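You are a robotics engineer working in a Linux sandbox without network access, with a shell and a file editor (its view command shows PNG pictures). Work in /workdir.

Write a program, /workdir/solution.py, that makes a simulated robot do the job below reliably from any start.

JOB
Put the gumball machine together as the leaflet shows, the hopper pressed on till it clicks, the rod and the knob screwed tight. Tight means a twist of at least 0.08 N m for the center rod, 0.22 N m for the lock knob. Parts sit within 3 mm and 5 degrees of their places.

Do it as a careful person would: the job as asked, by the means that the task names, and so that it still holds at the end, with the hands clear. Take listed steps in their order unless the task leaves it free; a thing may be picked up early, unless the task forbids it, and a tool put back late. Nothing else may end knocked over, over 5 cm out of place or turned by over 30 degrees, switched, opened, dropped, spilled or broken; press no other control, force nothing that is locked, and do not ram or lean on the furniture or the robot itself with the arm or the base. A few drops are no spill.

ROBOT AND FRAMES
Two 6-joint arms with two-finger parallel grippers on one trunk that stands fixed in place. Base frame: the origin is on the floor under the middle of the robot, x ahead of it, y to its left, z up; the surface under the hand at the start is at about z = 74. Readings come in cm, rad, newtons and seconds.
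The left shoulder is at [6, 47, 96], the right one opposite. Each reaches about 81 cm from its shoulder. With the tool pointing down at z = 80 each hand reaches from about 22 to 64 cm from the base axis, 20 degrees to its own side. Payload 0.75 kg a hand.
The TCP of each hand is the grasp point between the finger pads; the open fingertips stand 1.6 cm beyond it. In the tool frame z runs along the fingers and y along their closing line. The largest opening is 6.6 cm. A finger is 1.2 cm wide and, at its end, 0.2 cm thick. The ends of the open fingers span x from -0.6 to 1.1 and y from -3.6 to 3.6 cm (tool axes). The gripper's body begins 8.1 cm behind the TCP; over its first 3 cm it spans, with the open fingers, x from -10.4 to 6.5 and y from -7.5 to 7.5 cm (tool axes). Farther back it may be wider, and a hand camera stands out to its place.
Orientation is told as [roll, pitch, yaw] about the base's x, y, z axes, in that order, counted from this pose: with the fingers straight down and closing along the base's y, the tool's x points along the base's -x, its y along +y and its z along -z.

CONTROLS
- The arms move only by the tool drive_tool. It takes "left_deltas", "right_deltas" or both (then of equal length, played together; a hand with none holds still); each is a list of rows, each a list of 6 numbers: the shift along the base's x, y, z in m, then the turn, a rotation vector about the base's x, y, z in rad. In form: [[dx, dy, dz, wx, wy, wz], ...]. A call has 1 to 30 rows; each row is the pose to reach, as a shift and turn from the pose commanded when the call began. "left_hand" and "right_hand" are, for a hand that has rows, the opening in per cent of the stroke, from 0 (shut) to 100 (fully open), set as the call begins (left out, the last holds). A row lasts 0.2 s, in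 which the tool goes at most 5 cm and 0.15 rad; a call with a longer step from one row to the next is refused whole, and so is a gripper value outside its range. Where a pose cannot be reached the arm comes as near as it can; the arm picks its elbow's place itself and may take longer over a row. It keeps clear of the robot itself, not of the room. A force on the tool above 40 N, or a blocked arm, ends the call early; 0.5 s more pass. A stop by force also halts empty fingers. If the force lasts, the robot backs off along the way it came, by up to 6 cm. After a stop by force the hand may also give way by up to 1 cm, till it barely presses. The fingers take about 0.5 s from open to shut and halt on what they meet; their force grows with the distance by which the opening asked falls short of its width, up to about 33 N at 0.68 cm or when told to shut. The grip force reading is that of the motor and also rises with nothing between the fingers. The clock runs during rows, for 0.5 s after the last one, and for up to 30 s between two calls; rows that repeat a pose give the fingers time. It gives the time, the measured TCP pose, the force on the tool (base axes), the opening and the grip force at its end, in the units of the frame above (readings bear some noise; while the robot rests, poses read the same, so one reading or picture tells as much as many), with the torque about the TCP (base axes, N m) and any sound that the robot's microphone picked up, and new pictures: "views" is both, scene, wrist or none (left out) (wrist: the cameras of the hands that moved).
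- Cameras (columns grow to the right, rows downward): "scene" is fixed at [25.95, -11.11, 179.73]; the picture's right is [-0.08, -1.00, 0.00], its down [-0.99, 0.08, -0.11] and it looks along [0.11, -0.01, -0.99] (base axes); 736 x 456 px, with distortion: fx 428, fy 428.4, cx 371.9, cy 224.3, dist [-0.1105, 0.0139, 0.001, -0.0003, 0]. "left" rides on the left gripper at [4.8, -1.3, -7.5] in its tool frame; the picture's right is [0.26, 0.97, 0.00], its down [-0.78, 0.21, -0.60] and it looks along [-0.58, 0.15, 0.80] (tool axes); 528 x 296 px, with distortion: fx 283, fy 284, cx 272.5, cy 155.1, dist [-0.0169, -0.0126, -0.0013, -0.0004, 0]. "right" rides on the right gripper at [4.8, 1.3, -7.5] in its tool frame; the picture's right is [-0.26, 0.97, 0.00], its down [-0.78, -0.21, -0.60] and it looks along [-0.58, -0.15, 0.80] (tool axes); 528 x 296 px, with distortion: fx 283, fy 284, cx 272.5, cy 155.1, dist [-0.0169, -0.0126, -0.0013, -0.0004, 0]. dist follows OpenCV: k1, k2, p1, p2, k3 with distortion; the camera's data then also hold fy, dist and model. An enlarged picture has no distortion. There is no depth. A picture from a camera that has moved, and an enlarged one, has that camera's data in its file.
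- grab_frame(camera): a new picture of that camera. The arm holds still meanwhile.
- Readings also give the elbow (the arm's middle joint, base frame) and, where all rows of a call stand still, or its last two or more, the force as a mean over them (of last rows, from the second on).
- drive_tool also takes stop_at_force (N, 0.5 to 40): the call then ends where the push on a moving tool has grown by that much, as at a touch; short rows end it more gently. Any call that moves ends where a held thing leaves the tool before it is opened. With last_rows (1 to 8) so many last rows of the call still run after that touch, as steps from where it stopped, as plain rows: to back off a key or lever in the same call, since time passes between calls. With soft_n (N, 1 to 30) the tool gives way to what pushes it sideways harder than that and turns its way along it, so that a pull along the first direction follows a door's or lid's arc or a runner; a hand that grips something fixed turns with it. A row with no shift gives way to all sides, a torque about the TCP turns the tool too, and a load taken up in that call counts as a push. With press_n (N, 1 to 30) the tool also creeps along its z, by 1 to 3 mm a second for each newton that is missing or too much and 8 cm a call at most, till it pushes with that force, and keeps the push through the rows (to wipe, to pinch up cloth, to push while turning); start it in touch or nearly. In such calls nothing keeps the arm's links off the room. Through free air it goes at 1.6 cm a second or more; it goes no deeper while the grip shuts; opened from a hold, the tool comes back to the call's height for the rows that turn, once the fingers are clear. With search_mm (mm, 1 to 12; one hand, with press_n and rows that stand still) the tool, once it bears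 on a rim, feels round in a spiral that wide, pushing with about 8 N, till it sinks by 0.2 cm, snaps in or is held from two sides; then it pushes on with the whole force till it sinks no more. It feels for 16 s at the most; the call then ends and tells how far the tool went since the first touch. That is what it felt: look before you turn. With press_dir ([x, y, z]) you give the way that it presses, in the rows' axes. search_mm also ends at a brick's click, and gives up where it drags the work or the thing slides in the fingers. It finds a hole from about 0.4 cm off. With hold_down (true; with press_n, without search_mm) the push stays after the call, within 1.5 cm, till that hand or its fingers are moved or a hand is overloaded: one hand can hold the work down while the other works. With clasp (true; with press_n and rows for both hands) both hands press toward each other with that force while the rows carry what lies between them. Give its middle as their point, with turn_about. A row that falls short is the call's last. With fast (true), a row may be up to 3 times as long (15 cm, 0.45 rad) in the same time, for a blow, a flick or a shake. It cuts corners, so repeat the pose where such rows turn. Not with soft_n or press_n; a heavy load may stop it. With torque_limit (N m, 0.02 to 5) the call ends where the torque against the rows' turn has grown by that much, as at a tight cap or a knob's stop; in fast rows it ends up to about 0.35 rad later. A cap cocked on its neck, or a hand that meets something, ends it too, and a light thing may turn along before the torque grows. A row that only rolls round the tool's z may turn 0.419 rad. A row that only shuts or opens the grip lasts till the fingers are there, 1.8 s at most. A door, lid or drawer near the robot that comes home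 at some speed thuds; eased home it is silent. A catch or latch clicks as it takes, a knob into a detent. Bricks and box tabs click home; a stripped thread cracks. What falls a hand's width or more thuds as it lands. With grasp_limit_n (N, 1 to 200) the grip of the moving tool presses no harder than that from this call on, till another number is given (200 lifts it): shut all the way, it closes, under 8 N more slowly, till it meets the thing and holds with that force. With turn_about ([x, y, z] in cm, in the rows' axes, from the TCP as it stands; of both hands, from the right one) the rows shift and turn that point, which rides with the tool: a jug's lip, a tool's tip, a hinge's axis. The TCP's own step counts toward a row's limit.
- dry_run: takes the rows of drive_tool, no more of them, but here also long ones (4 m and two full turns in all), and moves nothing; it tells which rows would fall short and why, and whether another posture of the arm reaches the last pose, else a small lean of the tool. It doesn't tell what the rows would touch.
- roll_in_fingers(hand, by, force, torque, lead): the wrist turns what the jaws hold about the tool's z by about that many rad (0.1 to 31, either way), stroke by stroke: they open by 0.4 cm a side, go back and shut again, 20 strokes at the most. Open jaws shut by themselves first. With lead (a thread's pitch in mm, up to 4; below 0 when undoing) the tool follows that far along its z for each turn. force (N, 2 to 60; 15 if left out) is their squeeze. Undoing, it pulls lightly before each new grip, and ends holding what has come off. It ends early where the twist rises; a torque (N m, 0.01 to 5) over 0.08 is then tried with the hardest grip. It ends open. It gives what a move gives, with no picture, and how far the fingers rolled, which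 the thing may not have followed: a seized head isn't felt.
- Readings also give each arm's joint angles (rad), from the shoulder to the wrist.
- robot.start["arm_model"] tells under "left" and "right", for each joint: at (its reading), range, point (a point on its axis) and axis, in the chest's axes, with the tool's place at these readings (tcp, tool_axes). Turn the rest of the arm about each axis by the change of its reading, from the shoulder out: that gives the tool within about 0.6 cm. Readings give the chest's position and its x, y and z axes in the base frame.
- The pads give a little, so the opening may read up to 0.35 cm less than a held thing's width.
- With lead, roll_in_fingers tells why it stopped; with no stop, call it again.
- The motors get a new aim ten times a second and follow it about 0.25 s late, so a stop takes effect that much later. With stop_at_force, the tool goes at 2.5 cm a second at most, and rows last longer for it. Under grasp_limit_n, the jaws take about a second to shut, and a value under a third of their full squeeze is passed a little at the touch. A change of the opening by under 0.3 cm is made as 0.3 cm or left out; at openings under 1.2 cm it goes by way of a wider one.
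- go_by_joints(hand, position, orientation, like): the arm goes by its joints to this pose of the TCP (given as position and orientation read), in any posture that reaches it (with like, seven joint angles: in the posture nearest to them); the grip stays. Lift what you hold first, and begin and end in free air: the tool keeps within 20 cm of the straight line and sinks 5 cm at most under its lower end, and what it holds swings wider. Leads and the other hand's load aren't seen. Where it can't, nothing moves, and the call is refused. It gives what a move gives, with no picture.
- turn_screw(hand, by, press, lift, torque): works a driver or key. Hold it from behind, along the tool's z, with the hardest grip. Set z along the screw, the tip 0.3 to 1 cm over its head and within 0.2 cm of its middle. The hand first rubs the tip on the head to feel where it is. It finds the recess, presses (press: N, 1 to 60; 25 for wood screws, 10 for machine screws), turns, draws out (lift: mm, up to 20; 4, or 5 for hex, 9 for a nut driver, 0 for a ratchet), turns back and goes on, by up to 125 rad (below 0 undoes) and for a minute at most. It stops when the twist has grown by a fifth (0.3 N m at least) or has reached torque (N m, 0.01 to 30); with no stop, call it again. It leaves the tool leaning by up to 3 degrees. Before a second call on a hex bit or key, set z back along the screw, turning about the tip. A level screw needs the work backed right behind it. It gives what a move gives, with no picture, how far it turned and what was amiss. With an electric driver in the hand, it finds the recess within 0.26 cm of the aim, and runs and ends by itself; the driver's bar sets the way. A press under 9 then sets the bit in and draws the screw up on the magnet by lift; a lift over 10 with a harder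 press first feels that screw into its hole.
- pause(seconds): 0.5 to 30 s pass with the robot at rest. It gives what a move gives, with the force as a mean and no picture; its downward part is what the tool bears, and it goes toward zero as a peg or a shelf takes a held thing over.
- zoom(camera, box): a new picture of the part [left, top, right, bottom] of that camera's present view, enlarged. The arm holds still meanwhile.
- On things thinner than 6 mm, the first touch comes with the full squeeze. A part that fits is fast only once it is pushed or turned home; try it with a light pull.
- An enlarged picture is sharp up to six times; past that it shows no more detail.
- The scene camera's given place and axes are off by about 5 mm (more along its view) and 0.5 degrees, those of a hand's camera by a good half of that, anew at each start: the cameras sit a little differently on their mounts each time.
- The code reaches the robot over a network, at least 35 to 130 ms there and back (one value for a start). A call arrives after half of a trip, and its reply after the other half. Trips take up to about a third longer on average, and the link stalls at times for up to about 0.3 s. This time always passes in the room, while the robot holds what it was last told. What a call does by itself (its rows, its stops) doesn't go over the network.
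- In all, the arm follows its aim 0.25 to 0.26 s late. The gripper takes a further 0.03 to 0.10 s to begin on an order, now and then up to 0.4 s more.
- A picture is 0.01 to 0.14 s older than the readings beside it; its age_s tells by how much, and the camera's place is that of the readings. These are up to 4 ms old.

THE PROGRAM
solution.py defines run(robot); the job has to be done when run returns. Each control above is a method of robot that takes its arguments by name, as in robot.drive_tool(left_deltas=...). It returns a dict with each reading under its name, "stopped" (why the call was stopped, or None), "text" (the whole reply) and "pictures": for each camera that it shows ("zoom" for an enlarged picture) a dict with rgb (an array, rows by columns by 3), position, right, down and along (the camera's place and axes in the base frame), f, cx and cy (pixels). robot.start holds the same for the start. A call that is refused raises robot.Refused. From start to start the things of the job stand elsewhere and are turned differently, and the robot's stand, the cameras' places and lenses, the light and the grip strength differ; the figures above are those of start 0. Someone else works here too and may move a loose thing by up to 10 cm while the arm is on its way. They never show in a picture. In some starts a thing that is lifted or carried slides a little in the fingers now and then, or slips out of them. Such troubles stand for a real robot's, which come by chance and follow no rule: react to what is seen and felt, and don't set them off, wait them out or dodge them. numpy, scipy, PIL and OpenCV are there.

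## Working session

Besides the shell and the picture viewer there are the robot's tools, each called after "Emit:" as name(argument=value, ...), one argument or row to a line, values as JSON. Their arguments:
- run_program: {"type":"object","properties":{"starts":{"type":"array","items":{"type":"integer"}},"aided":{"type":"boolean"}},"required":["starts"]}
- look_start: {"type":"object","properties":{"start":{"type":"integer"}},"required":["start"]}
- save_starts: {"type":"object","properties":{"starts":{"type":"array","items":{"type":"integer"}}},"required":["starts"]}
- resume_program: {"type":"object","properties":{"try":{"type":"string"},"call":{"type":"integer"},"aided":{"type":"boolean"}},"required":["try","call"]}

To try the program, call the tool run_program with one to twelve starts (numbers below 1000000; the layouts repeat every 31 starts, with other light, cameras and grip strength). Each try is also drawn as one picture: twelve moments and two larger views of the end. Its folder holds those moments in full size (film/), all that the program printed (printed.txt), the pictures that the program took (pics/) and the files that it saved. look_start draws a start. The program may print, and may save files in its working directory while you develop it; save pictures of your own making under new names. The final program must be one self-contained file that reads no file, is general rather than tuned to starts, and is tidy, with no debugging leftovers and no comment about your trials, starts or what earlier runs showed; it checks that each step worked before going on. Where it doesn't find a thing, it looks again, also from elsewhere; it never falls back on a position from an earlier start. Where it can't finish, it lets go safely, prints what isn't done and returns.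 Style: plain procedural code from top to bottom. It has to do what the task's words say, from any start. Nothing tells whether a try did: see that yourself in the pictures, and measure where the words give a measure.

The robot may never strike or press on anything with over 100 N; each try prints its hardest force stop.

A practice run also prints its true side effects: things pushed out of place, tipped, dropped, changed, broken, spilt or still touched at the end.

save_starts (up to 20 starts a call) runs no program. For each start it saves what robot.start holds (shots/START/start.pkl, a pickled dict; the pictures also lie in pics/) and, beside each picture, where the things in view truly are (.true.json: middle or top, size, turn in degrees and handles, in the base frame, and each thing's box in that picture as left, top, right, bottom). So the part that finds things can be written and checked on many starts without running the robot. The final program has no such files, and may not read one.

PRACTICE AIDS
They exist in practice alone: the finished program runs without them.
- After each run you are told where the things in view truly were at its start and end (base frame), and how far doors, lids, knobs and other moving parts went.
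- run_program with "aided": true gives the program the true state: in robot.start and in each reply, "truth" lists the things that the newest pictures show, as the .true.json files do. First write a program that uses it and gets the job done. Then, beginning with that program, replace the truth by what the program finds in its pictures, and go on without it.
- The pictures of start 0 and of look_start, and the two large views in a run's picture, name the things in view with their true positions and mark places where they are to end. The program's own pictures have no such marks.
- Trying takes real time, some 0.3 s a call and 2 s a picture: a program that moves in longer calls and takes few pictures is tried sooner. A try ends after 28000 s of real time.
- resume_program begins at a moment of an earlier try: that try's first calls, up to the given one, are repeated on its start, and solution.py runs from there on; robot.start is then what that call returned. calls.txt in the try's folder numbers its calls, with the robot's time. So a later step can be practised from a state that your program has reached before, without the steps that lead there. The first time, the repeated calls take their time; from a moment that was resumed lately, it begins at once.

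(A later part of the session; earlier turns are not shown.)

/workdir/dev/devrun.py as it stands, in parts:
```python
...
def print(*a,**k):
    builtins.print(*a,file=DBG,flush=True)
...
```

View /workdir/runs/062_start34/pics/006_zoom.png

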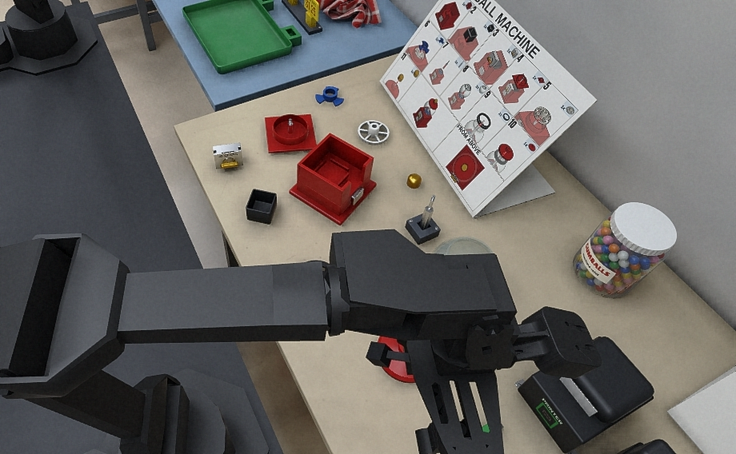

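```bash
cd /workdir; cat src/c_pictures.py; cat dev/devrun.py; ls shots | tr '\n' ' '; cat dev/fd.py
```

```text
# ---------------------------------------------------------------- pictures

SHADES = np.array([[170, 170, 170], [130, 25, 30], [35, 35, 35], [170, 170, 170], [170, 130, 40], [170, 170, 170],
                   [35, 70, 130], [170, 170, 170], [25, 25, 25]], np.float32)


def camera_pose(picture):
    u, _, vt = np.linalg.svd(np.array([picture["right"], picture["down"], picture["along"]], float).T)
    return pose(picture["position"], u @ vt)


def make_view(picture, camera):
    """A picture without distortion, with its lens and with how much each pixel looks like each material."""
    rgb, f, cx, cy = picture["rgb"], picture["f"], picture["cx"], picture["cy"]
    if picture.get("dist") is not None:
        lens = np.array([[f, 0, cx], [0, picture.get("fy", f), cy], [0, 0, 1.0]])
        plain = np.array([[f, 0, cx], [0, f, cy], [0, 0, 1.0]])
        maps = cv2.initUndistortRectifyMap(lens, np.array(picture["dist"], float), None, plain, rgb.shape[1::-1], cv2.CV_32FC1)
        rgb = cv2.remap(rgb, *maps, cv2.INTER_CUBIC, borderMode=cv2.BORDER_REPLICATE)
    image = cv2.GaussianBlur(rgb.astype(np.float32), (0, 0), 0.8)
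    r, g, b = image.transpose(2, 0, 1)
    gold = ramp((g - b) / (g + b + 20), 0.16, 0.3)
    red = ramp((r - g) / (r + g + 20), 0.08, 0.22) * (1 - gold)
    blue = ramp((b - r) / (b + r + 20), 0.08, 0.25)
    grey, bright = 1 - np.maximum(np.maximum(red, gold), blue), image.max(2)
    black, anything = grey * ramp(bright, 135, 85), np.ones_like(r)
    looks = np.array([anything, red, black, anything, gold, grey * ramp(bright, 35, 70), blue, anything, black])
    return {"rgb": rgb, "image": image, "looks": looks, "camera": camera, "pose": camera_pose(picture), "f": f,
            "centre": np.array([cx, cy], float), "size": np.array(rgb.shape[1::-1])}


def pixels(view, points):
    local = apply(inverse(view["pose"]), points)
    return local[..., :2] / np.maximum(local[..., 2:], 0.3) * view["f"] + view["centre"]


def on_level(view, uv, z):
    """Where the rays through these pixels meet the level z."""
    flat = (np.asarray(uv, float) - view["centre"]) / view["f"]
    ray = np.concatenate([flat, np.ones(flat.shape[:-1] + (1,))], -1) @ view["pose"][:3, :3].T
    return view["pose"][:3, 3] + ray * (z - view["pose"][2, 3]) / ray[..., 2:]


def render(view, things):
    """Which face shows at each pixel (0: none), and each face's plane, normal, material and thing."""
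    width, height = view["size"]
    nearness, index = np.zeros((height, width), np.float32), np.zeros((height, width), np.int32)
    planes, normals, colours, owners = [np.zeros((1, 3))], [np.zeros((1, 3))], [[PLAIN]], [[-1]]
    count, (cx, cy), f = 1, view["centre"], view["f"]
    xs, ys = np.arange(width, dtype=np.float32), np.arange(height, dtype=np.float32)[:, None]
    to_pixels = np.array([[1 / f, 0, -cx / f], [0, 1 / f, -cy / f], [0, 0, 1]])
    for number, (shape, place) in enumerate(things):
        local = inverse(view["pose"]) @ place
        points, normal = apply(local, shape["points"]), shape["normals"] @ local[:3, :3].T
        offset = (normal * points[shape["first"]]).sum(1)
        plane = normal / np.minimum(offset, -1e-6)[:, None] @ to_pixels
        uv = np.clip(points[:, :2] / np.maximum(points[:, 2:], 0.3) * f + view["centre"], -3e4, 3e4)
        fine = np.round(uv * 16).astype(np.int32)
        for k in np.flatnonzero((offset < -1e-3) & (shape["colours"] != GLASS)):
            face = shape["faces"][k]
            x0, y0, w, h = cv2.boundingRect(fine[face] >> 4)
            x1, y1, x0, y0 = min(x0 + w + 1, width), min(y0 + h + 1, height), max(x0, 0), max(y0, 0)
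            if x1 <= x0 or y1 <= y0:
                continue
            mask = np.zeros((y1 - y0, x1 - x0), np.uint8)
            cv2.fillPoly(mask, [fine[face] - np.int32([x0 * 16, y0 * 16])], 1, shift=4)
            a, b, c = plane[k].tolist()
            near = np.minimum(a * xs[x0:x1] + (b * ys[y0:y1] + c), 1 / max(points[face, 2].min(), 0.3))
            mask = mask.view(bool) & (near > nearness[y0:y1, x0:x1])
            nearness[y0:y1, x0:x1][mask] = near[mask]
            index[y0:y1, x0:x1][mask] = count + k
        count += len(plane)
        planes.append(plane)
        normals.append(normal)
        colours.append(shape["colours"])
        owners.append([number] * len(plane))
    return {"index": index, "nearness": nearness, "planes": np.vstack(planes), "normals": np.vstack(normals),
            "colours": np.concatenate(colours), "owners": np.concatenate(owners)}


def edge_normals(view, points, ways):
    way = pixels(view, points + 0.01 * ways) - pixels(view, points)
    return way[:, ::-1] * [1, -1] / (np.linalg.norm(way, axis=1, keepdims=True) + 1e-9)


def edge_samples(view, shape, place, others, margin=5):
    """Points on the edges of a thing that the camera should see, with their directions and the materials beside them."""
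    drawn = render(view, [(shape, place)] + others)
    points = apply(place, shape["points"])
    facing = ((shape["normals"] @ place[:3, :3].T) * (view["pose"][:3, 3] - points[shape["first"]])).sum(1) > 0
    a, b, f1, f2 = shape["edges"].T
    glass = shape["colours"][0] == GLASS
    edges = np.flatnonzero((facing[f1] != facing[f2]) | (shape["sharp"] & (facing[f1] | glass)))
    corners = pixels(view, points)
    sizes = np.minimum(np.linalg.norm(corners[a[edges]] - corners[b[edges]], axis=1), 2000)
    sizes /= np.clip(sizes.sum() / 500, 2, 5)
    ends = np.cumsum(sizes)
    marks = np.arange(0.5, ends[-1])
    which = np.searchsorted(ends, marks)
    share, edges = 1 - (ends[which] - marks) / sizes[which], edges[which]
    ways = points[b[edges]] - points[a[edges]]
    points = points[a[edges]] + ways * share[:, None]
    ways /= np.linalg.norm(ways, axis=1, keepdims=True)
    uv, depth = pixels(view, points), apply(inverse(view["pose"]), points)[:, 2]
    keep = ((uv > 5) & (uv < view["size"] - 6)).all(1) & (depth > 2)
    uv, normals = np.clip(uv, 5, view["size"] - 6), edge_normals(view, points, ways)
    at = lambda picture, spots: picture[tuple(np.round(spots).astype(int).T[::-1])]
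    sides = [at(drawn["index"], uv + side * normals) for side in (-2, 2)]
    gaps = [1 / np.maximum((drawn["planes"][s, :2] * uv).sum(1) + drawn["planes"][s, 2], 1e-4) - depth for s in sides]
    colours = np.column_stack([drawn["colours"][s] for s in sides])
    cover = np.where(drawn["owners"][drawn["index"]] > 0, drawn["nearness"], 0).astype(np.float32)
    keep &= np.minimum(*gaps) > -0.25
    keep &= at(cv2.erode(drawn["nearness"], np.ones((3, 3), np.uint8)), uv) * (depth - 0.25) < 1
    keep &= at(cv2.dilate(cover, np.ones((2 * margin + 1,) * 2, np.uint8)), uv) * (depth - 0.6) < 1
    keep &= (((drawn["normals"][sides[0]] * drawn["normals"][sides[1]]).sum(1) < 0.85) | (np.abs(gaps[0] - gaps[1]) > 0.2)
             | (colours[:, 0] != colours[:, 1]) | glass)
    keep &= ~np.isin(colours, (BLACK, FINGER)).all(1) | (colours == BLACK).all(1)
    return {"points": points[keep], "ways": ways[keep], "colours": colours[keep], "edges": edges[keep], "share": share[keep]}


def edge_merit(view, colours, before, after, step):
    """How well each colour step (0 to 1) suits an edge with these materials at the pixels before and after it."""
    spot = lambda uv: np.clip(uv + 0.5, 0, view["size"] - 1).astype(int).T[::-1]
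    (v0, u0), (v1, u1) = spot(before), spot(after)
    looks = view["looks"][colours[:, 0], v0, u0] * view["looks"][colours[:, 1], v1, u1]
    if step is None:
        step = view["image"][v1, u1] - view["image"][v0, u0]
    else:
        step = step.swapaxes(0, 1)
    size = np.sqrt((step * step).sum(-1))
    wrong = (step * (SHADES[colours[:, 1]] - SHADES[colours[:, 0]])).sum(-1) < 0
    half = np.where(colours[:, 0] == colours[:, 1], 10, np.where(SHADES[colours[:, 0], 1] == SHADES[colours[:, 1], 1], 12, 30))
    return (size / (size + half) * (0.1 + 0.9 * looks) * (1 - 0.8 * wrong)).T


def match_edges(view, edges, width):
    """For each edge point: its normal, how far along that the picture's edge lies, and the merit of the match."""
    uv, normals = pixels(view, edges["points"]), edge_normals(view, edges["points"], edges["ways"])
    reach = int(2.5 * width) + 2
    line = uv[:, None] + np.arange(-reach - 1, reach + 2)[None, :, None] * normals[:, None]
    shade = 0
    for side in (-1.5, 0, 1.5):
        spots = (line + side * (normals[:, ::-1] * [1, -1])[:, None]).astype(np.float32)
        shade = shade + cv2.remap(view["image"], spots[..., 0], spots[..., 1], cv2.INTER_LINEAR, borderMode=cv2.BORDER_REPLICATE) / 3
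    step, line = shade[:, 2:] - shade[:, :-2], line[:, 1:-1]
    size, offsets = np.linalg.norm(step, axis=2), np.arange(-reach, reach + 1)
    merit = edge_merit(view, edges["colours"], line - 2.5 * normals[:, None], line + 2.5 * normals[:, None], step * 1.6)
    merit = merit[:, 1:-1] * (size[:, 1:-1] > size[:, :-2]) * (size[:, 1:-1] >= size[:, 2:])
    merit *= np.exp(-0.5 * (offsets[1:-1] / width) ** 2)
    rows, best = np.arange(len(uv)), merit.argmax(1)
    a, b, c = (size[rows, best + k] for k in range(3))
    return normals, offsets[best + 1] + np.clip((a - c) / (2 * (a - 2 * b + c) - 1e-6), -0.5, 0.5), merit[rows, best]


def pixel_rates(view, points, normals, pivot):
    """How far each point's image moves along its normal for a small shift and turn about the pivot."""
    local = apply(inverse(view["pose"]), points)
    rate = np.column_stack([normals, -(normals * local[:, :2]).sum(1) / local[:, 2]]) * view["f"] / local[:, 2:]
    rate = rate @ view["pose"][:3, :3].T
    return np.hstack([rate, np.cross(points - pivot, rate)])


def shifted(edges, motion):
    return dict(edges, points=apply(motion, edges["points"]), ways=edges["ways"] @ motion[:3, :3].T)


def search_pose(view, edges, pivot, doubt):
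    """A few distinct steps, drawn from the doubt about a thing's pose, that bring its edges near those in the picture."""
    few = slice(None, None, 1 + len(edges["points"]) // 130)
    points, colours = edges["points"][few], edges["colours"][few]
    uv, normals = pixels(view, points), edge_normals(view, points, edges["ways"][few])
    root = np.linalg.cholesky(doubt)
    rates = np.stack([pixel_rates(view, points, np.tile(axis, (len(uv), 1)), pivot) for axis in np.eye(2)], 1) @ root
    _, spread, axes = np.linalg.svd(rates.reshape(-1, 6) / np.sqrt(len(uv)), full_matrices=False)
    rates, root = rates @ axes.T, root @ axes.T
    if spread[0] < 1.5:
        return [np.zeros(6)]
    gap = 2.0
    while np.prod(1 + 3 * spread / gap) > 1500:
        gap *= 1.2
    random = np.random.default_rng(0)
    draws = random.normal(size=(int(np.prod(1 + 3 * spread / gap) * 2) + 100, 6)) * 1.3 * np.minimum(spread / gap, 1)
    for narrowing in range(4):
        spots = uv[:, None] + (rates @ draws.T).transpose(0, 2, 1)
        merit = edge_merit(view, colours, spots - gap * normals[:, None], spots + gap * normals[:, None], None)
        order = np.argsort((draws ** 2).sum(1) / 250 - merit.mean(0))[:300]
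        best = []
        while len(order) and len(best) < (8, 6, 4, 3)[narrowing]:
            best.append(draws[order[0]])
            order = order[np.linalg.norm((draws[order] - best[-1]) * spread, axis=1) > 1.5 * gap]
        draws = np.vstack([best] + [draw + random.normal(size=(60, 6)) * np.minimum(0.45 * gap / spread, 0.7) for draw in best])
        gap = max(2.0, 0.6 * gap)
    return [root @ draw for draw in best]


def refine_pose(view, edges, pivot, doubt, step, widths):
    """Fits edge points to the picture. Gives the step, what the picture tells about it, and the merit of the fit."""
    for width in widths:
        now = shifted(edges, twist(step, pivot))
        normals, offsets, merit = match_edges(view, now, width)
        rates = pixel_rates(view, now["points"], normals, pivot + step[:3])
        blur = 0.02 * view["f"] / length(pivot - view["pose"][:3, 3])
        weights = merit / (0.15 * width ** 2 + blur ** 2) * min(0.3, 40 / len(merit))
        told = rates.T @ (rates * weights[:, None])
        pull = rates.T @ (weights * offsets) + told @ step
        step = np.linalg.solve(told + np.linalg.inv(doubt), pull)
    return {"step": step, "told": told, "pull": pull, "merit": merit.mean(), "count": len(merit),
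            "surprise": step @ np.linalg.solve(doubt, step)}


def fit_pose(view, shape, place, doubt, others):
    """Where a thing lies in a picture, as a step about its middle from the expected place; None if it is out of sight."""
    pivot = apply(place, shape["middle"])
    edges = edge_samples(view, shape, place, others)
    if len(edges["points"]) < 15:
        return None
    fits = [refine_pose(view, edges, pivot, doubt, step, (3, 3, 2, 2, 1.5)) for step in search_pose(view, edges, pivot, doubt)]
    step = max(fits, key=lambda fit: fit["merit"] - fit["surprise"] / 250)["step"]
    edges = edge_samples(view, shape, twist(step, pivot) @ place, others)
    if len(edges["points"]) < 15:
        return None
    return refine_pose(view, shifted(edges, inverse(twist(step, pivot))), pivot, doubt, step, (2, 2, 1.5, 1.5, 1.5))



# ---- dev harness
import pickle,traceback,time
LOG=[]; OBS=[]; TRUTH={}
import builtins
DBG=open('dbg.txt','w')
def print(*a,**k):
    builtins.print(*a,file=DBG,flush=True)
def say(*a):
    print(*a); builtins.print(*a)
np.set_printoptions(precision=2,suppress=True,linewidth=200)
class Proxy:
    def __init__(s,r): s.r=r; s.start=r.start; s.Refused=r.Refused; s.note(r.start)
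    def note(s,rep):
        t=rep.get('truth')
        if t:
            for x in (t if isinstance(t,list) else t['things']):
                n=x['name'].split()[-1]
                if n in MESHES and 'foot_top_z' in x: TRUTH[n]=x
    def __getattr__(s,n):
        def f(**kw):
            rep=getattr(s.r,n)(**kw); s.note(rep); LOG.append((n,kw,{k:v for k,v in rep.items() if k not in('pictures',)}))
            extra=[l for l in rep['text'].split('\n') if not l.startswith(('stops so far','left','right','chest','clock','truth','picture','zoom','1','2','3','4','5','6')) and l.strip() or 'out of reach' in l]
            if n not in('zoom','grab_frame') and (extra or rep['stopped']): print('   #%d %s: %s'%(len(LOG),n,' | '.join(extra)[:420]))
            return rep
        return f
_measure=measure
def measure(world,view,name):
    before=placed(world,name); f=_measure(world,view,name)
    OBS.append(dict(call=len(LOG),name=name,view=dict({k:v for k,v in view.items() if k not in('image','looks','rgb')},jpg=view.setdefault('_j',None) if view.get('_j') is not None else view.update(_j=cv2.imencode('.jpg',view['rgb'],[1,95])[1]) or view['_j']),before=before,fit=f,
        frames={n:placed(world,n) for n in world['local']},parent=dict(world['parent']),width={h:opening(world,h) for h in HANDS},doubt=None if f is None else f['rates']@world['doubt']@f['rates'].T))
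    if VERBOSE: print('   obs%d #%d %s %s'%(len(OBS)-1,len(LOG),view['camera'],name),'none' if f is None else 'n%d m%.2f s%.0f %s'%(f['count'],f['merit'],f['surprise'],(f['step']*[10,10,10,57,57,57]).round(1)))
    return f
VERBOSE=True
def from_truth(world):
    for n,x in TRUTH.items():
        set_frame(world,n,'table',pose([x['centre'][0],x['centre'][1],x['foot_top_z'][0]-74],yaw=np.radians(x['yaw']-90*(n=='rod'))),[.3,.3,0,0,0,.03])
    x=TRUTH['rod']; set_frame(world,'stand','table',pose([x['centre'][0],x['centre'][1],0]),[.3,.3,0,0,0,.03])
    world['back']=x['centre'][0]+11
def tell(world,*names):
    for n in names:
        x=TRUTH[n]; T=placed(world,n); c=apply(T,[0,0,BODIES[n][3]/2])
        print('   TRUE',n,x['centre'],x['yaw'],'tilt',x['tilt'],x['foot_top_z'],'| est',c.round(2),round(np.degrees(yaw_of(T)),1),'tilt',round(np.degrees(tilt_of(T)),1))
real_run=run
def run(robot):
    t0=time.process_time()
    try: main(Proxy(robot))
    except Exception: say(traceback.format_exc()[-700:])
    finally: pickle.dump(dict(log=LOG,obs=OBS),open('log.pkl','wb')); print('cpu',round(time.process_time()-t0),'calls',len(LOG))
def checkpoint(world,tag):
    w={k:v for k,v in world.items() if k not in('robot',)}
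    w['reply']={k:v for k,v in w['reply'].items() if k!='pictures'}; w['lens']={c:{k:v for k,v in l.items() if k!='rgb'} for c,l in w['lens'].items()}
    pickle.dump((w,TRUTH,CALL0[0]+len(LOG)),open('cp_%s.pkl'%tag,'wb')); print('CHECKPOINT',tag,CALL0[0]+len(LOG))
CALL0=[0]
def restore(robot,path):
    w,t,n=pickle.load(open(path,'rb')); w['robot']=robot; w.setdefault('heard',''); w.setdefault('astray',set()); w.setdefault('mishaps',0); w.setdefault('twists',[0.]*3); TRUTH.update(t); CALL0[0]=n
    return w
def rel(world,name,seat):
    return (difference(inverse(placed(world,'base'))@placed(world,name),seat)*[10,10,10,57,57,57]).round(1)
def true_rel(name):
    if name not in TRUTH or 'base' not in TRUTH: return ''
    b,x=TRUTH['base'],TRUTH[name]; d=turn([0,0,-np.radians(b['yaw'])])@(np.array(x['centre'])-b['centre'])
    return 'true rel %s foot %.1f yaw %.0f tilt %d base %s %s'%(d[:2].round(2),x['foot_top_z'][0]-74,wrap(x['yaw']-b['yaw'],360),x['tilt'],b['centre'][:2],b['yaw'])
0 1 10 11 12 13 14 15 16 17 18 19 2 20 21 22 23 24 25 26 27 28 29 3 30 4 5 6 7 8 9 from load import *
import builtins
STARTS=(2,4,6,9,11,13,16,19,22,28)
def data(s): return pickle.load(open(f'/workdir/runs/039_start{s}/over.pkl','rb'))
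def tpos(D,n): x=D['truth']['rod' if n=='stand' else n]; return np.array(x['centre'][:2])
```

Emit:
save_starts(
  starts=[31,32,33,34,35,36,37,38,39,40,41,42,43,44,45,46,47,48,49,50],
)

```text
shots/31: start.pkl, pics/000_scene.true.json, pics/000_right.true.json, pics/000_left.true.json
shots/32: start.pkl, pics/000_scene.true.json, pics/000_right.true.json, pics/000_left.true.json
shots/33: start.pkl, pics/000_scene.true.json, pics/000_right.true.json, pics/000_left.true.json
shots/34: start.pkl, pics/000_scene.true.json, pics/000_right.true.json, pics/000_left.true.json
shots/35: start.pkl, pics/000_scene.true.json, pics/000_right.true.json, pics/000_left.true.json
shots/36: start.pkl, pics/000_scene.true.json, pics/000_right.true.json, pics/000_left.true.json
shots/37: start.pkl, pics/000_scene.true.json, pics/000_right.true.json, pics/000_left.true.json
shots/38: start.pkl, pics/000_scene.true.json, pics/000_right.true.json, pics/000_left.true.json
shots/39: start.pkl, pics/000_scene.true.json, pics/000_right.true.json, pics/000_left.true.json
shots/40: start.pkl, pics/000_scene.true.json, pics/000_right.true.json, pics/000_left.true.json
shots/41: start.pkl, pics/000_scene.true.json, pics/000_right.true.json, pics/000_left.true.json
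shots/42: start.pkl, pics/000_scene.true.json, pics/000_right.true.json, pics/000_left.true.json
shots/43: start.pkl, pics/000_scene.true.json, pics/000_right.true.json, pics/000_left.true.json
shots/44: start.pkl, pics/000_scene.true.json, pics/000_right.true.json, pics/000_left.true.json
shots/45: start.pkl, pics/000_scene.true.json, pics/000_right.true.json, pics/000_left.true.json
shots/46: start.pkl, pics/000_scene.true.json, pics/000_right.true.json, pics/000_left.true.json
shots/47: start.pkl, pics/000_scene.true.json, pics/000_right.true.json, pics/000_left.true.json
shots/48: start.pkl, pics/000_scene.true.json, pics/000_right.true.json, pics/000_left.true.json
shots/49: start.pkl, pics/000_scene.true.json, pics/000_right.true.json, pics/000_left.true.json
shots/50: start.pkl, pics/000_scene.true.json, pics/000_right.true.json, pics/000_left.true.json
```

```bash
cd /workdir; cat > dev/cams.py <<'E'
import pickle,glob,numpy as np,sys
np.set_printoptions(precision=2,suppress=True,linewidth=200)
for s in sorted(int(d.split('/')[-1]) for d in glob.glob('/workdir/shots/*')):
    if s<int(sys.argv[1]): continue
    st=pickle.load(open(f'/workdir/shots/{s}/start.pkl','rb')); p=st['pictures']['scene']
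    print(s,np.round(p['position']),np.array(p['along']),round(p['f']),p['rgb'].shape[:2],np.round(st['chest position']))
E
dev/py dev/cams.py 0
```

```text
0 [ 26. -11. 180.] [ 0.11 -0.01 -0.99] 428 (456, 736) [-0. -0. 96.]
1 [  8. -24. 185.] [ 0.33  0.14 -0.93] 537 (456, 736) [-0. -0. 96.]
2 [ 14. -13. 215.] [ 0.19 -0.02 -0.98] 560 (456, 736) [-0. -0. 96.]
3 [  5. -33. 210.] [ 0.29  0.16 -0.94] 560 (456, 736) [ 0. -0. 96.]
4 [  9. -19. 219.] [ 0.2   0.08 -0.98] 560 (456, 736) [ 0.  0. 96.]
5 [ 32.   8. 179.] [ 0.06 -0.01 -1.  ] 402 (456, 736) [-0.  0. 96.]
6 [ 12. -32. 212.] [ 0.17  0.18 -0.97] 531 (456, 736) [ 0.  0. 96.]
7 [ 15. -57. 207.] [ 0.16  0.32 -0.93] 560 (456, 736) [-0.  0. 96.]
8 [ 13. -22. 215.] [ 0.2   0.04 -0.98] 560 (456, 736) [-0. -0. 96.]
9 [ 28.  -6. 180.] [ 0.1   0.03 -0.99] 436 (456, 736) [-0.  0. 96.]
10 [ 25. -19. 179.] [ 0.14  0.04 -0.99] 412 (456, 736) [ 0. -0. 96.]
11 [ 13.   3. 190.] [ 0.23 -0.04 -0.97] 514 (456, 736) [ 0.  0. 96.]
12 [ -4.   5. 211.] [ 0.33 -0.11 -0.94] 560 (456, 736) [-0. -0. 96.]
13 [ 22. -16. 182.] [ 0.1   0.   -0.99] 461 (456, 736) [-0.  0. 96.]
14 [  4. -21. 172.] [ 0.35  0.06 -0.93] 486 (456, 736) [-0.  0. 96.]
15 [ -1.  25. 210.] [ 0.3  -0.19 -0.93] 560 (456, 736) [-0.  0. 96.]
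16 [ 26.   4. 190.] [ 0.09 -0.01 -1.  ] 438 (456, 736) [ 0. -0. 96.]
17 [ -2.   4. 209.] [ 0.29 -0.05 -0.96] 560 (456, 736) [ 0. -0. 96.]
18 [ 18. -22. 183.] [ 0.22  0.16 -0.96] 465 (456, 736) [-0. -0. 96.]
19 [ 11.  17. 211.] [ 0.27 -0.23 -0.94] 560 (456, 736) [ 0.  0. 96.]
20 [ -6. -24. 208.] [ 0.34  0.13 -0.93] 560 (456, 736) [ 0. -0. 96.]
21 [ 16. -23. 178.] [ 0.22  0.2  -0.95] 494 (456, 736) [-0.  0. 96.]
22 [ 16.  17. 176.] [ 0.19 -0.19 -0.96] 411 (456, 736) [ 0. -0. 96.]
23 [  5. -34. 187.] [ 0.34  0.25 -0.91] 560 (456, 736) [-0. -0. 96.]
24 [ 23.  -7. 179.] [ 0.15 -0.03 -0.99] 471 (456, 736) [-0.  0. 96.]
25 [  9.  -8. 174.] [ 0.36  0.02 -0.93] 476 (456, 736) [-0.  0. 96.]
26 [  7. -48. 206.] [ 0.23  0.29 -0.93] 560 (456, 736) [ 0.  0. 96.]
27 [ 31.  24. 175.] [ 0.13 -0.32 -0.94] 509 (456, 736) [ 0. -0. 96.]
28 [ 11.  19. 176.] [ 0.26 -0.15 -0.95] 426 (456, 736) [-0. -0. 96.]
29 [ 29.  -2. 183.] [ 0.12  0.03 -0.99] 429 (456, 736) [ 0. -0. 96.]
30 [ 24.  12. 177.] [ 0.18 -0.13 -0.97] 453 (456, 736) [ 0. -0. 96.]
31 [ 25. -10. 179.] [ 0.12 -0.01 -0.99] 422 (456, 736) [-0. -0. 96.]
32 [ 29. -15. 182.] [ 0.09 -0.01 -1.  ] 444 (456, 736) [-0.  0. 96.]
33 [ 12. -30. 214.] [ 0.22  0.14 -0.96] 560 (456, 736) [ 0. -0. 96.]
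34 [ 12. -67. 159.] [ 0.28  0.57 -0.77] 494 (456, 736) [ 0.  0. 96.]
35 [ 21.   6. 185.] [ 0.14 -0.12 -0.98] 414 (456, 736) [ 0.  0. 96.]
36 [ -6. -10. 204.] [ 0.37  0.13 -0.92] 560 (456, 736) [-0.  0. 96.]
37 [-13.  -5. 206.] [ 0.4  -0.02 -0.92] 560 (456, 736) [-0. -0. 96.]
38 [  8.  -4. 211.] [ 0.23 -0.08 -0.97] 528 (456, 736) [ 0.  0. 96.]
39 [ 27. -31. 181.] [ 0.12  0.2  -0.97] 534 (456, 736) [-0.  0. 96.]
40 [ 30. -16. 180.] [ 0.12  0.06 -0.99] 428 (456, 736) [ 0.  0. 96.]
41 [ 27.   4. 176.] [ 0.12 -0.19 -0.97] 428 (456, 736) [ 0.  0. 96.]
42 [ 21.  10. 184.] [ 0.19 -0.01 -0.98] 461 (456, 736) [ 0.  0. 96.]
43 [ 24. -15. 185.] [ 0.15  0.08 -0.99] 366 (456, 736) [ 0. -0. 96.]
44 [ -0. -11. 176.] [ 0.36 -0.02 -0.93] 482 (456, 736) [ 0. -0. 96.]
45 [ 21.  -9. 177.] [ 0.21 -0.01 -0.98] 430 (456, 736) [ 0.  0. 96.]
46 [ 12.  -5. 181.] [ 0.23  0.02 -0.97] 480 (456, 736) [-0. -0. 96.]
47 [  4. -18. 186.] [ 0.35  0.02 -0.94] 520 (456, 736) [ 0.  0. 96.]
48 [ 22.   1. 180.] [ 0.11 -0.04 -0.99] 417 (456, 736) [-0.  0. 96.]
49 [ 28.  -8. 186.] [ 0.12  0.   -0.99] 426 (456, 736) [-0.  0. 96.]
50 [  4.  20. 208.] [ 0.32 -0.26 -0.91] 560 (456, 736) [ 0.  0. 96.]
```

Emit:
save_starts(
  starts=[51,52,53,54,55,56,57,58,59,60,61,62,63,64,65,66,67,68,69,70],
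)

```text
shots/51: start.pkl, pics/000_scene.true.json, pics/000_right.true.json, pics/000_left.true.json
shots/52: start.pkl, pics/000_scene.true.json, pics/000_right.true.json, pics/000_left.true.json
shots/53: start.pkl, pics/000_scene.true.json, pics/000_right.true.json, pics/000_left.true.json
shots/54: start.pkl, pics/000_scene.true.json, pics/000_right.true.json, pics/000_left.true.json
shots/55: start.pkl, pics/000_scene.true.json, pics/000_right.true.json, pics/000_left.true.json
shots/56: start.pkl, pics/000_scene.true.json, pics/000_right.true.json, pics/000_left.true.json
shots/57: start.pkl, pics/000_scene.true.json, pics/000_right.true.json, pics/000_left.true.json
shots/58: start.pkl, pics/000_scene.true.json, pics/000_right.true.json, pics/000_left.true.json
shots/59: start.pkl, pics/000_scene.true.json, pics/000_right.true.json, pics/000_left.true.json
shots/60: start.pkl, pics/000_scene.true.json, pics/000_right.true.json, pics/000_left.true.json
shots/61: start.pkl, pics/000_scene.true.json, pics/000_right.true.json, pics/000_left.true.json
shots/62: start.pkl, pics/000_scene.true.json, pics/000_right.true.json, pics/000_left.true.json
shots/63: start.pkl, pics/000_scene.true.json, pics/000_right.true.json, pics/000_left.true.json
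shots/64: start.pkl, pics/000_scene.true.json, pics/000_right.true.json, pics/000_left.true.json
shots/65: start.pkl, pics/000_scene.true.json, pics/000_right.true.json, pics/000_left.true.json
shots/66: start.pkl, pics/000_scene.true.json, pics/000_right.true.json, pics/000_left.true.json
shots/67: start.pkl, pics/000_scene.true.json, pics/000_right.true.json, pics/000_left.true.json
shots/68: start.pkl, pics/000_scene.true.json, pics/000_right.true.json, pics/000_left.true.json
shots/69: start.pkl, pics/000_scene.true.json, pics/000_right.true.json, pics/000_left.true.json
shots/70: start.pkl, pics/000_scene.true.json, pics/000_right.true.json, pics/000_left.true.json
```

Emit:
save_starts(
  starts=[71,72,73,74,75,76,77,78,79,80,81,82,83,84,85,86,87,88,89,90],
)

```text
shots/71: start.pkl, pics/000_scene.true.json, pics/000_right.true.json, pics/000_left.true.json
shots/72: start.pkl, pics/000_scene.true.json, pics/000_right.true.json, pics/000_left.true.json
shots/73: start.pkl, pics/000_scene.true.json, pics/000_right.true.json, pics/000_left.true.json
shots/74: start.pkl, pics/000_scene.true.json, pics/000_right.true.json, pics/000_left.true.json
shots/75: start.pkl, pics/000_scene.true.json, pics/000_right.true.json, pics/000_left.true.json
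shots/76: start.pkl, pics/000_scene.true.json, pics/000_right.true.json, pics/000_left.true.json
shots/77: start.pkl, pics/000_scene.true.json, pics/000_right.true.json, pics/000_left.true.json
shots/78: start.pkl, pics/000_scene.true.json, pics/000_right.true.json, pics/000_left.true.json
shots/79: start.pkl, pics/000_scene.true.json, pics/000_right.true.json, pics/000_left.true.json
shots/80: start.pkl, pics/000_scene.true.json, pics/000_right.true.json, pics/000_left.true.json
shots/81: start.pkl, pics/000_scene.true.json, pics/000_right.true.json, pics/000_left.true.json
shots/82: start.pkl, pics/000_scene.true.json, pics/000_right.true.json, pics/000_left.true.json
shots/83: start.pkl, pics/000_scene.true.json, pics/000_right.true.json, pics/000_left.true.json
shots/84: start.pkl, pics/000_scene.true.json, pics/000_right.true.json, pics/000_left.true.json
shots/85: start.pkl, pics/000_scene.true.json, pics/000_right.true.json, pics/000_left.true.json
shots/86: start.pkl, pics/000_scene.true.json, pics/000_right.true.json, pics/000_left.true.json
shots/87: start.pkl, pics/000_scene.true.json, pics/000_right.true.json, pics/000_left.true.json
shots/88: start.pkl, pics/000_scene.true.json, pics/000_right.true.json, pics/000_left.true.json
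shots/89: start.pkl, pics/000_scene.true.json, pics/000_right.true.json, pics/000_left.true.json
shots/90: start.pkl, pics/000_scene.true.json, pics/000_right.true.json, pics/000_left.true.json
```

Emit:
save_starts(
  starts=[91,92,93,94,95,96,97,98,99,100,101,102,103,104,105,106,107,108,109,110],
)

```text
shots/91: start.pkl, pics/000_scene.true.json, pics/000_right.true.json, pics/000_left.true.json
shots/92: start.pkl, pics/000_scene.true.json, pics/000_right.true.json, pics/000_left.true.json
shots/93: start.pkl, pics/000_scene.true.json, pics/000_right.true.json, pics/000_left.true.json
shots/94: start.pkl, pics/000_scene.true.json, pics/000_right.true.json, pics/000_left.true.json
shots/95: start.pkl, pics/000_scene.true.json, pics/000_right.true.json, pics/000_left.true.json
shots/96: start.pkl, pics/000_scene.true.json, pics/000_right.true.json, pics/000_left.true.json
shots/97: start.pkl, pics/000_scene.true.json, pics/000_right.true.json, pics/000_left.true.json
shots/98: start.pkl, pics/000_scene.true.json, pics/000_right.true.json, pics/000_left.true.json
shots/99: start.pkl, pics/000_scene.true.json, pics/000_right.true.json, pics/000_left.true.json
shots/100: start.pkl, pics/000_scene.true.json, pics/000_right.true.json, pics/000_left.true.json
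shots/101: start.pkl, pics/000_scene.true.json, pics/000_right.true.json, pics/000_left.true.json
shots/102: start.pkl, pics/000_scene.true.json, pics/000_right.true.json, pics/000_left.true.json
shots/103: start.pkl, pics/000_scene.true.json, pics/000_right.true.json, pics/000_left.true.json
shots/104: start.pkl, pics/000_scene.true.json, pics/000_right.true.json, pics/000_left.true.json
shots/105: start.pkl, pics/000_scene.true.json, pics/000_right.true.json, pics/000_left.true.json
shots/106: start.pkl, pics/000_scene.true.json, pics/000_right.true.json, pics/000_left.true.json
shots/107: start.pkl, pics/000_scene.true.json, pics/000_right.true.json, pics/000_left.true.json
shots/108: start.pkl, pics/000_scene.true.json, pics/000_right.true.json, pics/000_left.true.json
shots/109: start.pkl, pics/000_scene.true.json, pics/000_right.true.json, pics/000_left.true.json
shots/110: start.pkl, pics/000_scene.true.json, pics/000_right.true.json, pics/000_left.true.json
```

```bash
cd /workdir; cat > dev/cams.py <<'E'
import pickle,glob,numpy as np,sys
np.set_printoptions(precision=2,suppress=True,linewidth=200)
out=[]
for s in sorted(int(d.split('/')[-1]) for d in glob.glob('/workdir/shots/*')):
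    st=pickle.load(open(f'/workdir/shots/{s}/start.pkl','rb')); p=st['pictures']['scene']
    out.append((p['along'][2],s,np.round(p['position']),np.array(p['along']),round(p['f'])))
for o in sorted(out,key=lambda o:-o[0])[:14]: print(*o[1:])
E
dev/py dev/cams.py 0; cat src/e_moving.py
```

```text
104 [-25. -57. 190.] [ 0.49  0.44 -0.75] 560
34 [ 12. -67. 159.] [ 0.28  0.57 -0.77] 494
23 [  5. -34. 187.] [ 0.34  0.25 -0.91] 560
50 [  4.  20. 208.] [ 0.32 -0.26 -0.91] 560
37 [-13.  -5. 206.] [ 0.4  -0.02 -0.92] 560
54 [ -2.  22. 204.] [ 0.33 -0.21 -0.92] 560
36 [ -6. -10. 204.] [ 0.37  0.13 -0.92] 560
97 [ -2. -41. 212.] [ 0.3   0.25 -0.92] 560
77 [  2. -35. 211.] [ 0.29  0.25 -0.92] 560
94 [ 12. -32. 176.] [ 0.3   0.23 -0.92] 500
103 [  0.   9. 205.] [ 0.32 -0.18 -0.93] 560
20 [ -6. -24. 208.] [ 0.34  0.13 -0.93] 560
26 [  7. -48. 206.] [ 0.23  0.29 -0.93] 560
1 [  8. -24. 185.] [ 0.33  0.14 -0.93] 537
# ---------------------------------------------------------------- moving

SPAN = 59.7
FULL_OPENING = 6.6
SLACK = np.array([0.0035, 0.014, 0.008, 0.0045, 0.0045, 0.0045])
BACK_OFF = np.array([0.015, 0.05, 0.03, 0.03, 0.03, 0.03])
BODIES = {"base": (5.0, 5.0, 0.3, 9.0), "cup": (2.5, 2.4, 0, 3.8), "mechanism": (2.8, 1.9, 0, 4.5), "hopper": (5.2, 5.2, 0, 5.0),
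          "wheel": (0, 0, 3.4, 2.5), "plate": (0, 0, 3.4, 1.6), "rod": (0, 0, 0.8, 11.0), "globe": (0, 0, 6.0, 9.6),
          "ring": (0, 0, 4.4, 1.2), "lid": (0, 0, 4.85, 3.1), "knob": (0, 0, 1.4, 2.1), "stand": (2.6, 2.6, 0, 2.5)}
PLINTH = (6.4, 6.4, 0, 1.1)
TOLLS = dict.fromkeys(BODIES, 5.0) | {"rod": 20.0, "globe": 8.0, "hopper": 7.0}
HAND_POINTS = np.vstack([np.mgrid[-3:3:3j, -7.5:7.5:7j, -12:-8.1:2j].reshape(3, -1).T,
                         np.mgrid[3:6.8:2j, -3.5:3.5:3j, -11:-7.3:2j].reshape(3, -1).T,
                         np.mgrid[-10.4:-5:3j, -4:4:4j, -11:-8.1:2j].reshape(3, -1).T,
                         np.mgrid[-14:-11:2j, -4:4:4j, -16:-11:2j].reshape(3, -1).T,
                         np.mgrid[-4:4:3j, -4:4:3j, -26:-14:4j].reshape(3, -1).T])


class Trouble(Exception):
    pass


def hand_points(width):
    fingers = [(x, side * (width / 2 + y), z) for side in (1, -1) for z, x0, x1, thick in
               ((1.5, -0.15, 0.85, 0.2), (0, -0.7, 1.2, 0.85), (-1.6, -1.3, 1.5, 1.55), (-3.3, -1.9, 1.8, 2.3), (-5.3, -2.7, 3.2, 2.9))
               for x in (x0, x1) for y in (0, thick)]
    return np.vstack([HAND_POINTS, fingers])


def arm_points(hand, tool, points):
    """These points of the tool, and points on the underside of the forearm, when the tool has this pose."""
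    joints, wrist = joints_for(hand, tool), SHOULDER[hand] + wrist_of(hand, tool)
    axes = turn([0, 0, joints[0]])
    elbow = SHOULDER[hand] + axes @ turn([0, joints[1], 0]) @ LINKS[1]
    line = np.linspace(wrist, elbow, 8) - 4.5 * UP
    return np.vstack([apply(tool, points), line + 3.5 * axes[:, 1], line, line - 3.5 * axes[:, 1]])


def obstacles(world, without=(), fixed=()):
    """The things that stand in the room, each as its pose, the rounded box about it and the cost of moving it away."""
    names = [name for name in BODIES if name in world["local"] and name not in without and world["parent"][name] not in HANDS]
    movable = set(loose(world)) - {*fixed, *world["stuck"]}
    return ([(*body_of(name, placed(world, name)), TOLLS[name] if name in movable else np.inf) for name in names]
            + [(placed(world, "base"), PLINTH, np.inf) for name in names if name == "base"])


def tipped(place):
    return tilt_of(place) > 0.5


def top_of(name, place):
    return apply(place, MESHES[name]["points"])[:, 2].max()


def body_of(name, place):
    """A part's pose and the rounded box about it. For a part that lies tipped over that is an upright drum."""
    if tipped(place):
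        return pose([*apply(place, MESHES[name]["middle"])[:2], TABLE_Z]), (0, 0, MESHES[name]["radius"], top_of(name, place) - TABLE_Z)
    return place, BODIES[name]


def loose(world):
    return [name for name in SEATS if world["parent"][name] == "table"]


def machine(world):
    return ["base"] + [name for name in SEATS if world["parent"][name] in MESHES]


def sideways_gap(thing, points):
    place, (x, y, radius, _) = thing[:2]
    local = np.abs((points[..., :2] - place[:2, 3]) @ turn([0, 0, yaw_of(place)])[:2, :2]) - [x, y]
    return np.linalg.norm(np.maximum(local, 0), axis=-1) + np.minimum(local.max(-1), 0) - radius


def gap_to(thing, points):
    return np.maximum(sideways_gap(thing, points), points[..., 2] - thing[0][2, 3] - thing[1][3]).min(-1)


def clearance(world, things, points):
    """The least distance from these points to the things and to what leans behind the parts."""
    return min([(world["back"] + 0.3 * (points[:, 2] - TABLE_Z) - points[:, 0]).min()] + [gap_to(thing, points) for thing in things])


def in_reach(hand, tool, span=SPAN):
    """Tells whether the joints allow this pose, and whether the hand stays clear of the robot's own stand in it."""
    joints, axis = joints_for(hand, tool), tool[:3, 3] - np.outer([0, 8, 14], tool[:3, 2])
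    return (22 < length(wrist_of(hand, tool)) < span and joints[1] < 1.215 + 0.03 * (span - SPAN) and abs(joints[3]) < 1.2
            and 0.2 < joints[4] < 2.1 and abs(joints[5]) < 2.6 and ((axis[:, 0] > [21, 25.6, 22.5]) | (axis[:, 2] > [87, 93, 88])).all())


def heading(hand, point):
    return float(np.arctan2(point[1] - SHOULDER[hand][1], point[0] - SHOULDER[hand][0]))


def raised(t, height):
    return pose(UP * height) @ t


def joints_to(world, hand, goal):
    """The joint readings at which the tool truly is at the goal; a goal that is too far is drawn in."""
    goal = goal @ inverse(world["local"][hand])
    wrist = wrist_of(hand, goal)
    too_far = max(1 - np.sqrt(max((SPAN + 0.3) ** 2 - wrist[2] ** 2, 1)) / length(wrist[:2]), 0)
    return joints_for(hand, pose(-too_far * wrist * [1, 1, 0]) @ goal) - world["offsets"][hand]


def percent(width):
    return float(np.clip(100 * width / FULL_OPENING, 0, 100))


def fine_path(hand, aims, scale):
    """These joint aims, without the first, and with more put in where a step would be too long for one row."""
    path = []
    for before, after in zip(aims, aims[1:]):
        step = difference(forward(hand, after)[0], forward(hand, before)[0])
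        path += list(np.linspace(before, after, 2 + int(max(length(step[:3]) / 4.5, length(step[3:]) / 0.135) / scale))[1:])
    return path


def drive(world, hand, aims, width=None, **options):
    """Plays a list of joint aims as rows, passing over those that the arm can't quite reach."""
    if width is not None:
        options[hand + "_hand"] = percent(width)
    for _ in range(14):
        aims, start = fine_path(hand, [world["aim"][hand]] + aims, 3 if options.get("fast") else 1), forward(hand, world["aim"][hand])[0]
        rows = [(difference(forward(hand, aim)[0], start) * [0.01, 0.01, 0.01, 1, 1, 1]).tolist() for aim in aims[:22]]
        reply = call(world, "drive_tool", **{hand + "_deltas": rows}, **options)
        short = re.search(r"out of reach.*?row (\d+)", reply["text"])
        done = int(short[1]) if short else len(rows)
        world["aim"][hand], aims = aims[done - 1], aims[done:]
        if short or reply["stopped"]:
            world["aim"][hand] = joints_for(hand, world["read"][hand]) + world["bias"][hand]
            fix_aim(world, hand)
        check_grip(world, hand, reply)
        if reply["stopped"] or not aims:
            return dict(reply, short=bool(short))
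    raise Trouble(f"the {hand} hand can't reach where it should")


def check_grip(world, hand, reply):
    name = world["held"].get(hand)
    if name and ("left the tool" in str(reply["stopped"]) or opening(world, hand) < 0.5 * world["width"]):
        del world["held"][hand]
        over_seat = length((placed(world, name) - placed(world, "base"))[:2, 3]) < 6 and SEATS[name][0] in machine(world)
        hang(world, name, SEATS[name][0] if over_seat else "table")
        raise astray(world, name, "slipped out of the fingers")


def astray(world, name, how):
    """Notes that a part has to be looked for, and gives the trouble to raise."""
    world["astray"].add(name)
    return Trouble(f"the {name} {how}")


def fix_aim(world, hand):
    """Has the robot command exactly the pose that this program takes for the commanded one, if it can."""
    aim = forward(hand, world["aim"][hand])[0]
    with suppress(world["robot"].Refused):
        call(world, "go_by_joints", hand=hand, position=aim[:3, 3].tolist(),
             orientation=Rotation.from_matrix(aim[:3, :3] @ DOWN).as_euler("xyz").tolist())


def glide(world, hand, goals, pace=3.5, free=True, **options):
    """Goes along straight lines through the goals.

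    Each joint is led by the slack that its friction makes. A stretched arm is given time to lift its load.
    """
    joints, here, aims = joints_for(hand, world["read"][hand]), placed(world, hand), []
    for goal in goals:
        step, first, last = difference(goal, here), joints_to(world, hand, here), joints_to(world, hand, goal)
        lifting = (first[1] - last[1]) / 0.025 * (hand in world["held"]) * ramp(first[1], 0.5, 0.9)
        count = 1 + int(max(length(step[:3]) / pace, np.abs(last - first).max() / 0.12, length(step[3:]) / 0.12, lifting))
        shares = np.arange(1, count + 1) / count
        if goal is goals[-1]:
            shares = np.r_[shares[:-1], 1 - np.array([0.45, 0.15, 0, 0]) / count]
        for share in shares:
            rot = forward(hand, first + share * (last - first) + world["offsets"][hand])[0] @ world["local"][hand]
            after = joints_to(world, hand, pose(here[:3, 3] + share * step[:3], rot[:3, :3]))
            world["way"][hand] = np.where(np.abs(after - joints) > 0.002, np.sign(after - joints), world["way"][hand])
            joints = after
            aims.append(joints + world["bias"][hand] + SLACK * world["way"][hand])
        here = goal
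    reply = drive(world, hand, aims, **options)
    if reply["stopped"]:
        raise Trouble(f"the {hand} hand was stopped on its way")
    if free and not reply["short"]:
        world["bias"][hand] = world["bias"][hand] + 0.8 * (joints - joints_for(hand, world["read"][hand]))


def settle(world, hand, goal, point, tolerance, tries=8, scale=1.0):
    """Brings a point of the tool close to where the goal has it, coming each time from above and from the same side."""
    for attempt in range(tries):
        joints = joints_to(world, hand, goal)
        way = np.where(joints_to(world, hand, raised(goal, -1)) - joints > 1e-3, 1.0, -1.0)
        way[[0, 3, 5]] = -1
        rest = joints + world["bias"][hand] + SLACK * way
        world["way"][hand] = way
        if drive(world, hand, [rest - way * BACK_OFF * scale * share for share in (1, 1, 1, 0.6, 0.3, 0.1, 0, 0)])["short"]:
            break
        world["bias"][hand] = world["bias"][hand] + (0.9 if attempt == 0 else 0.5) * (joints - joints_for(hand, world["read"][hand]))
        miss = apply(placed(world, hand), point) - apply(goal, point)
        if length(miss[:2]) < tolerance and abs(miss[2]) < max(2 * tolerance, 0.12):
            break


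def carried_points(world, hand):
    """Points of a hand and of what it holds, in the tool's frame."""
    points = hand_points(opening(world, hand))
    if hand in world["held"]:
        points = np.vstack([points, apply(inverse(placed(world, hand)), outline(world, world["held"][hand]))])
    return points


def travel(world, hand, goal, **options):
    """Goes up, over everything that stands on the way, and down to the goal."""
    here, points, things = placed(world, hand), carried_points(world, hand), obstacles(world)
    first, last = joints_to(world, hand, here), joints_to(world, hand, goal)
    height = min(here[2, 3], goal[2, 3])
    for share in np.linspace(0, 1, 25):
        level = pose((here[:3, 3] + share * (goal[:3, 3] - here[:3, 3])) * [1, 1, 0], forward(hand, first + share * (last - first))[0][:3, :3])
        while height < 112:
            spots = arm_points(hand, raised(level, height), points)
            if min([spots[:, 2].min() - TABLE_Z] + [gap_to(thing, spots) for thing in things]) > 2.2:
                break
            height += 0.5
    goals = [raised(end, height - end[2, 3]) for end in (here, goal) if end[2, 3] < height - 0.3]
    if here[2, 3] >= height - 0.3 and goals and length(difference(goal, here)[:2]) < 0.5:
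        goals = []
    glide(world, hand, goals + [goal], **options)


def park(world, hand):
    side = np.sign(SHOULDER[hand][1])
    goal = pose([30, 58 * side, 106], turn([0, 0, 0.4 * side]) @ DOWN)
    if length(difference(goal, placed(world, hand))[:3]) > 4:
        glide(world, hand, [raised(placed(world, hand), max(104 - placed(world, hand)[2, 3], 0)), goal], pace=4.2)
        fix_aim(world, hand)


def set_fingers(world, hand, width, rows=4, **options):
    return drive(world, hand, [world["aim"][hand]] * rows, width, **options)


def calibrate(world, hand):
    """Finds how the hand's camera sits, from the fingers in its own pictures."""
    for width in (FULL_OPENING, 3.0):
        set_fingers(world, hand, width)
        tips = [(x, y * (width / 2 + 2), z) for x, z in ((-1.5, 2), (2, -1)) for y in (1, -1)]
        observe(world, snap(world, hand, apply(placed(world, hand), tips)), hand)
    set_fingers(world, hand, FULL_OPENING)


def view_pose(world, hand, name, yaw):
    """A free pose from which the hand's camera has a part in view, with the hand turned as near to this yaw as it can."""
    middle, things, points = apply(placed(world, name), MESHES[name]["middle"]), obstacles(world), hand_points(FULL_OPENING)
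    nearest = 13 + 1.3 * MESHES[name]["radius"]
    towards = heading(hand, middle)
    yaws = towards + np.linspace(-2.4, 2.4, 17)
    choices = [(abs(wrap(way - yaw)) + 3 * lean + extra / 6, way, lean, nearest + extra)
               for way in np.r_[yaw, yaws] for lean in (0, 0.15, 0.3, 0.45) for extra in (0, 3, 6, 10, 15)]
    for _, way, lean, distance in sorted(choices):
        rot = turn([0, 0, way]) @ turn([0, -lean, 0]) @ DOWN
        tool = pose(middle - rot @ (world["mount"][hand][:3, 3] + distance * np.array([-0.47, -0.1 * world["mount"][hand][1, 3], 0.87])), rot)
        if in_reach(hand, tool, SPAN - 1) and clearance(world, things, arm_points(hand, tool, points)) > 2.5:
            return tool
    raise Trouble(f"there is no place from which to look at the {name}")
```

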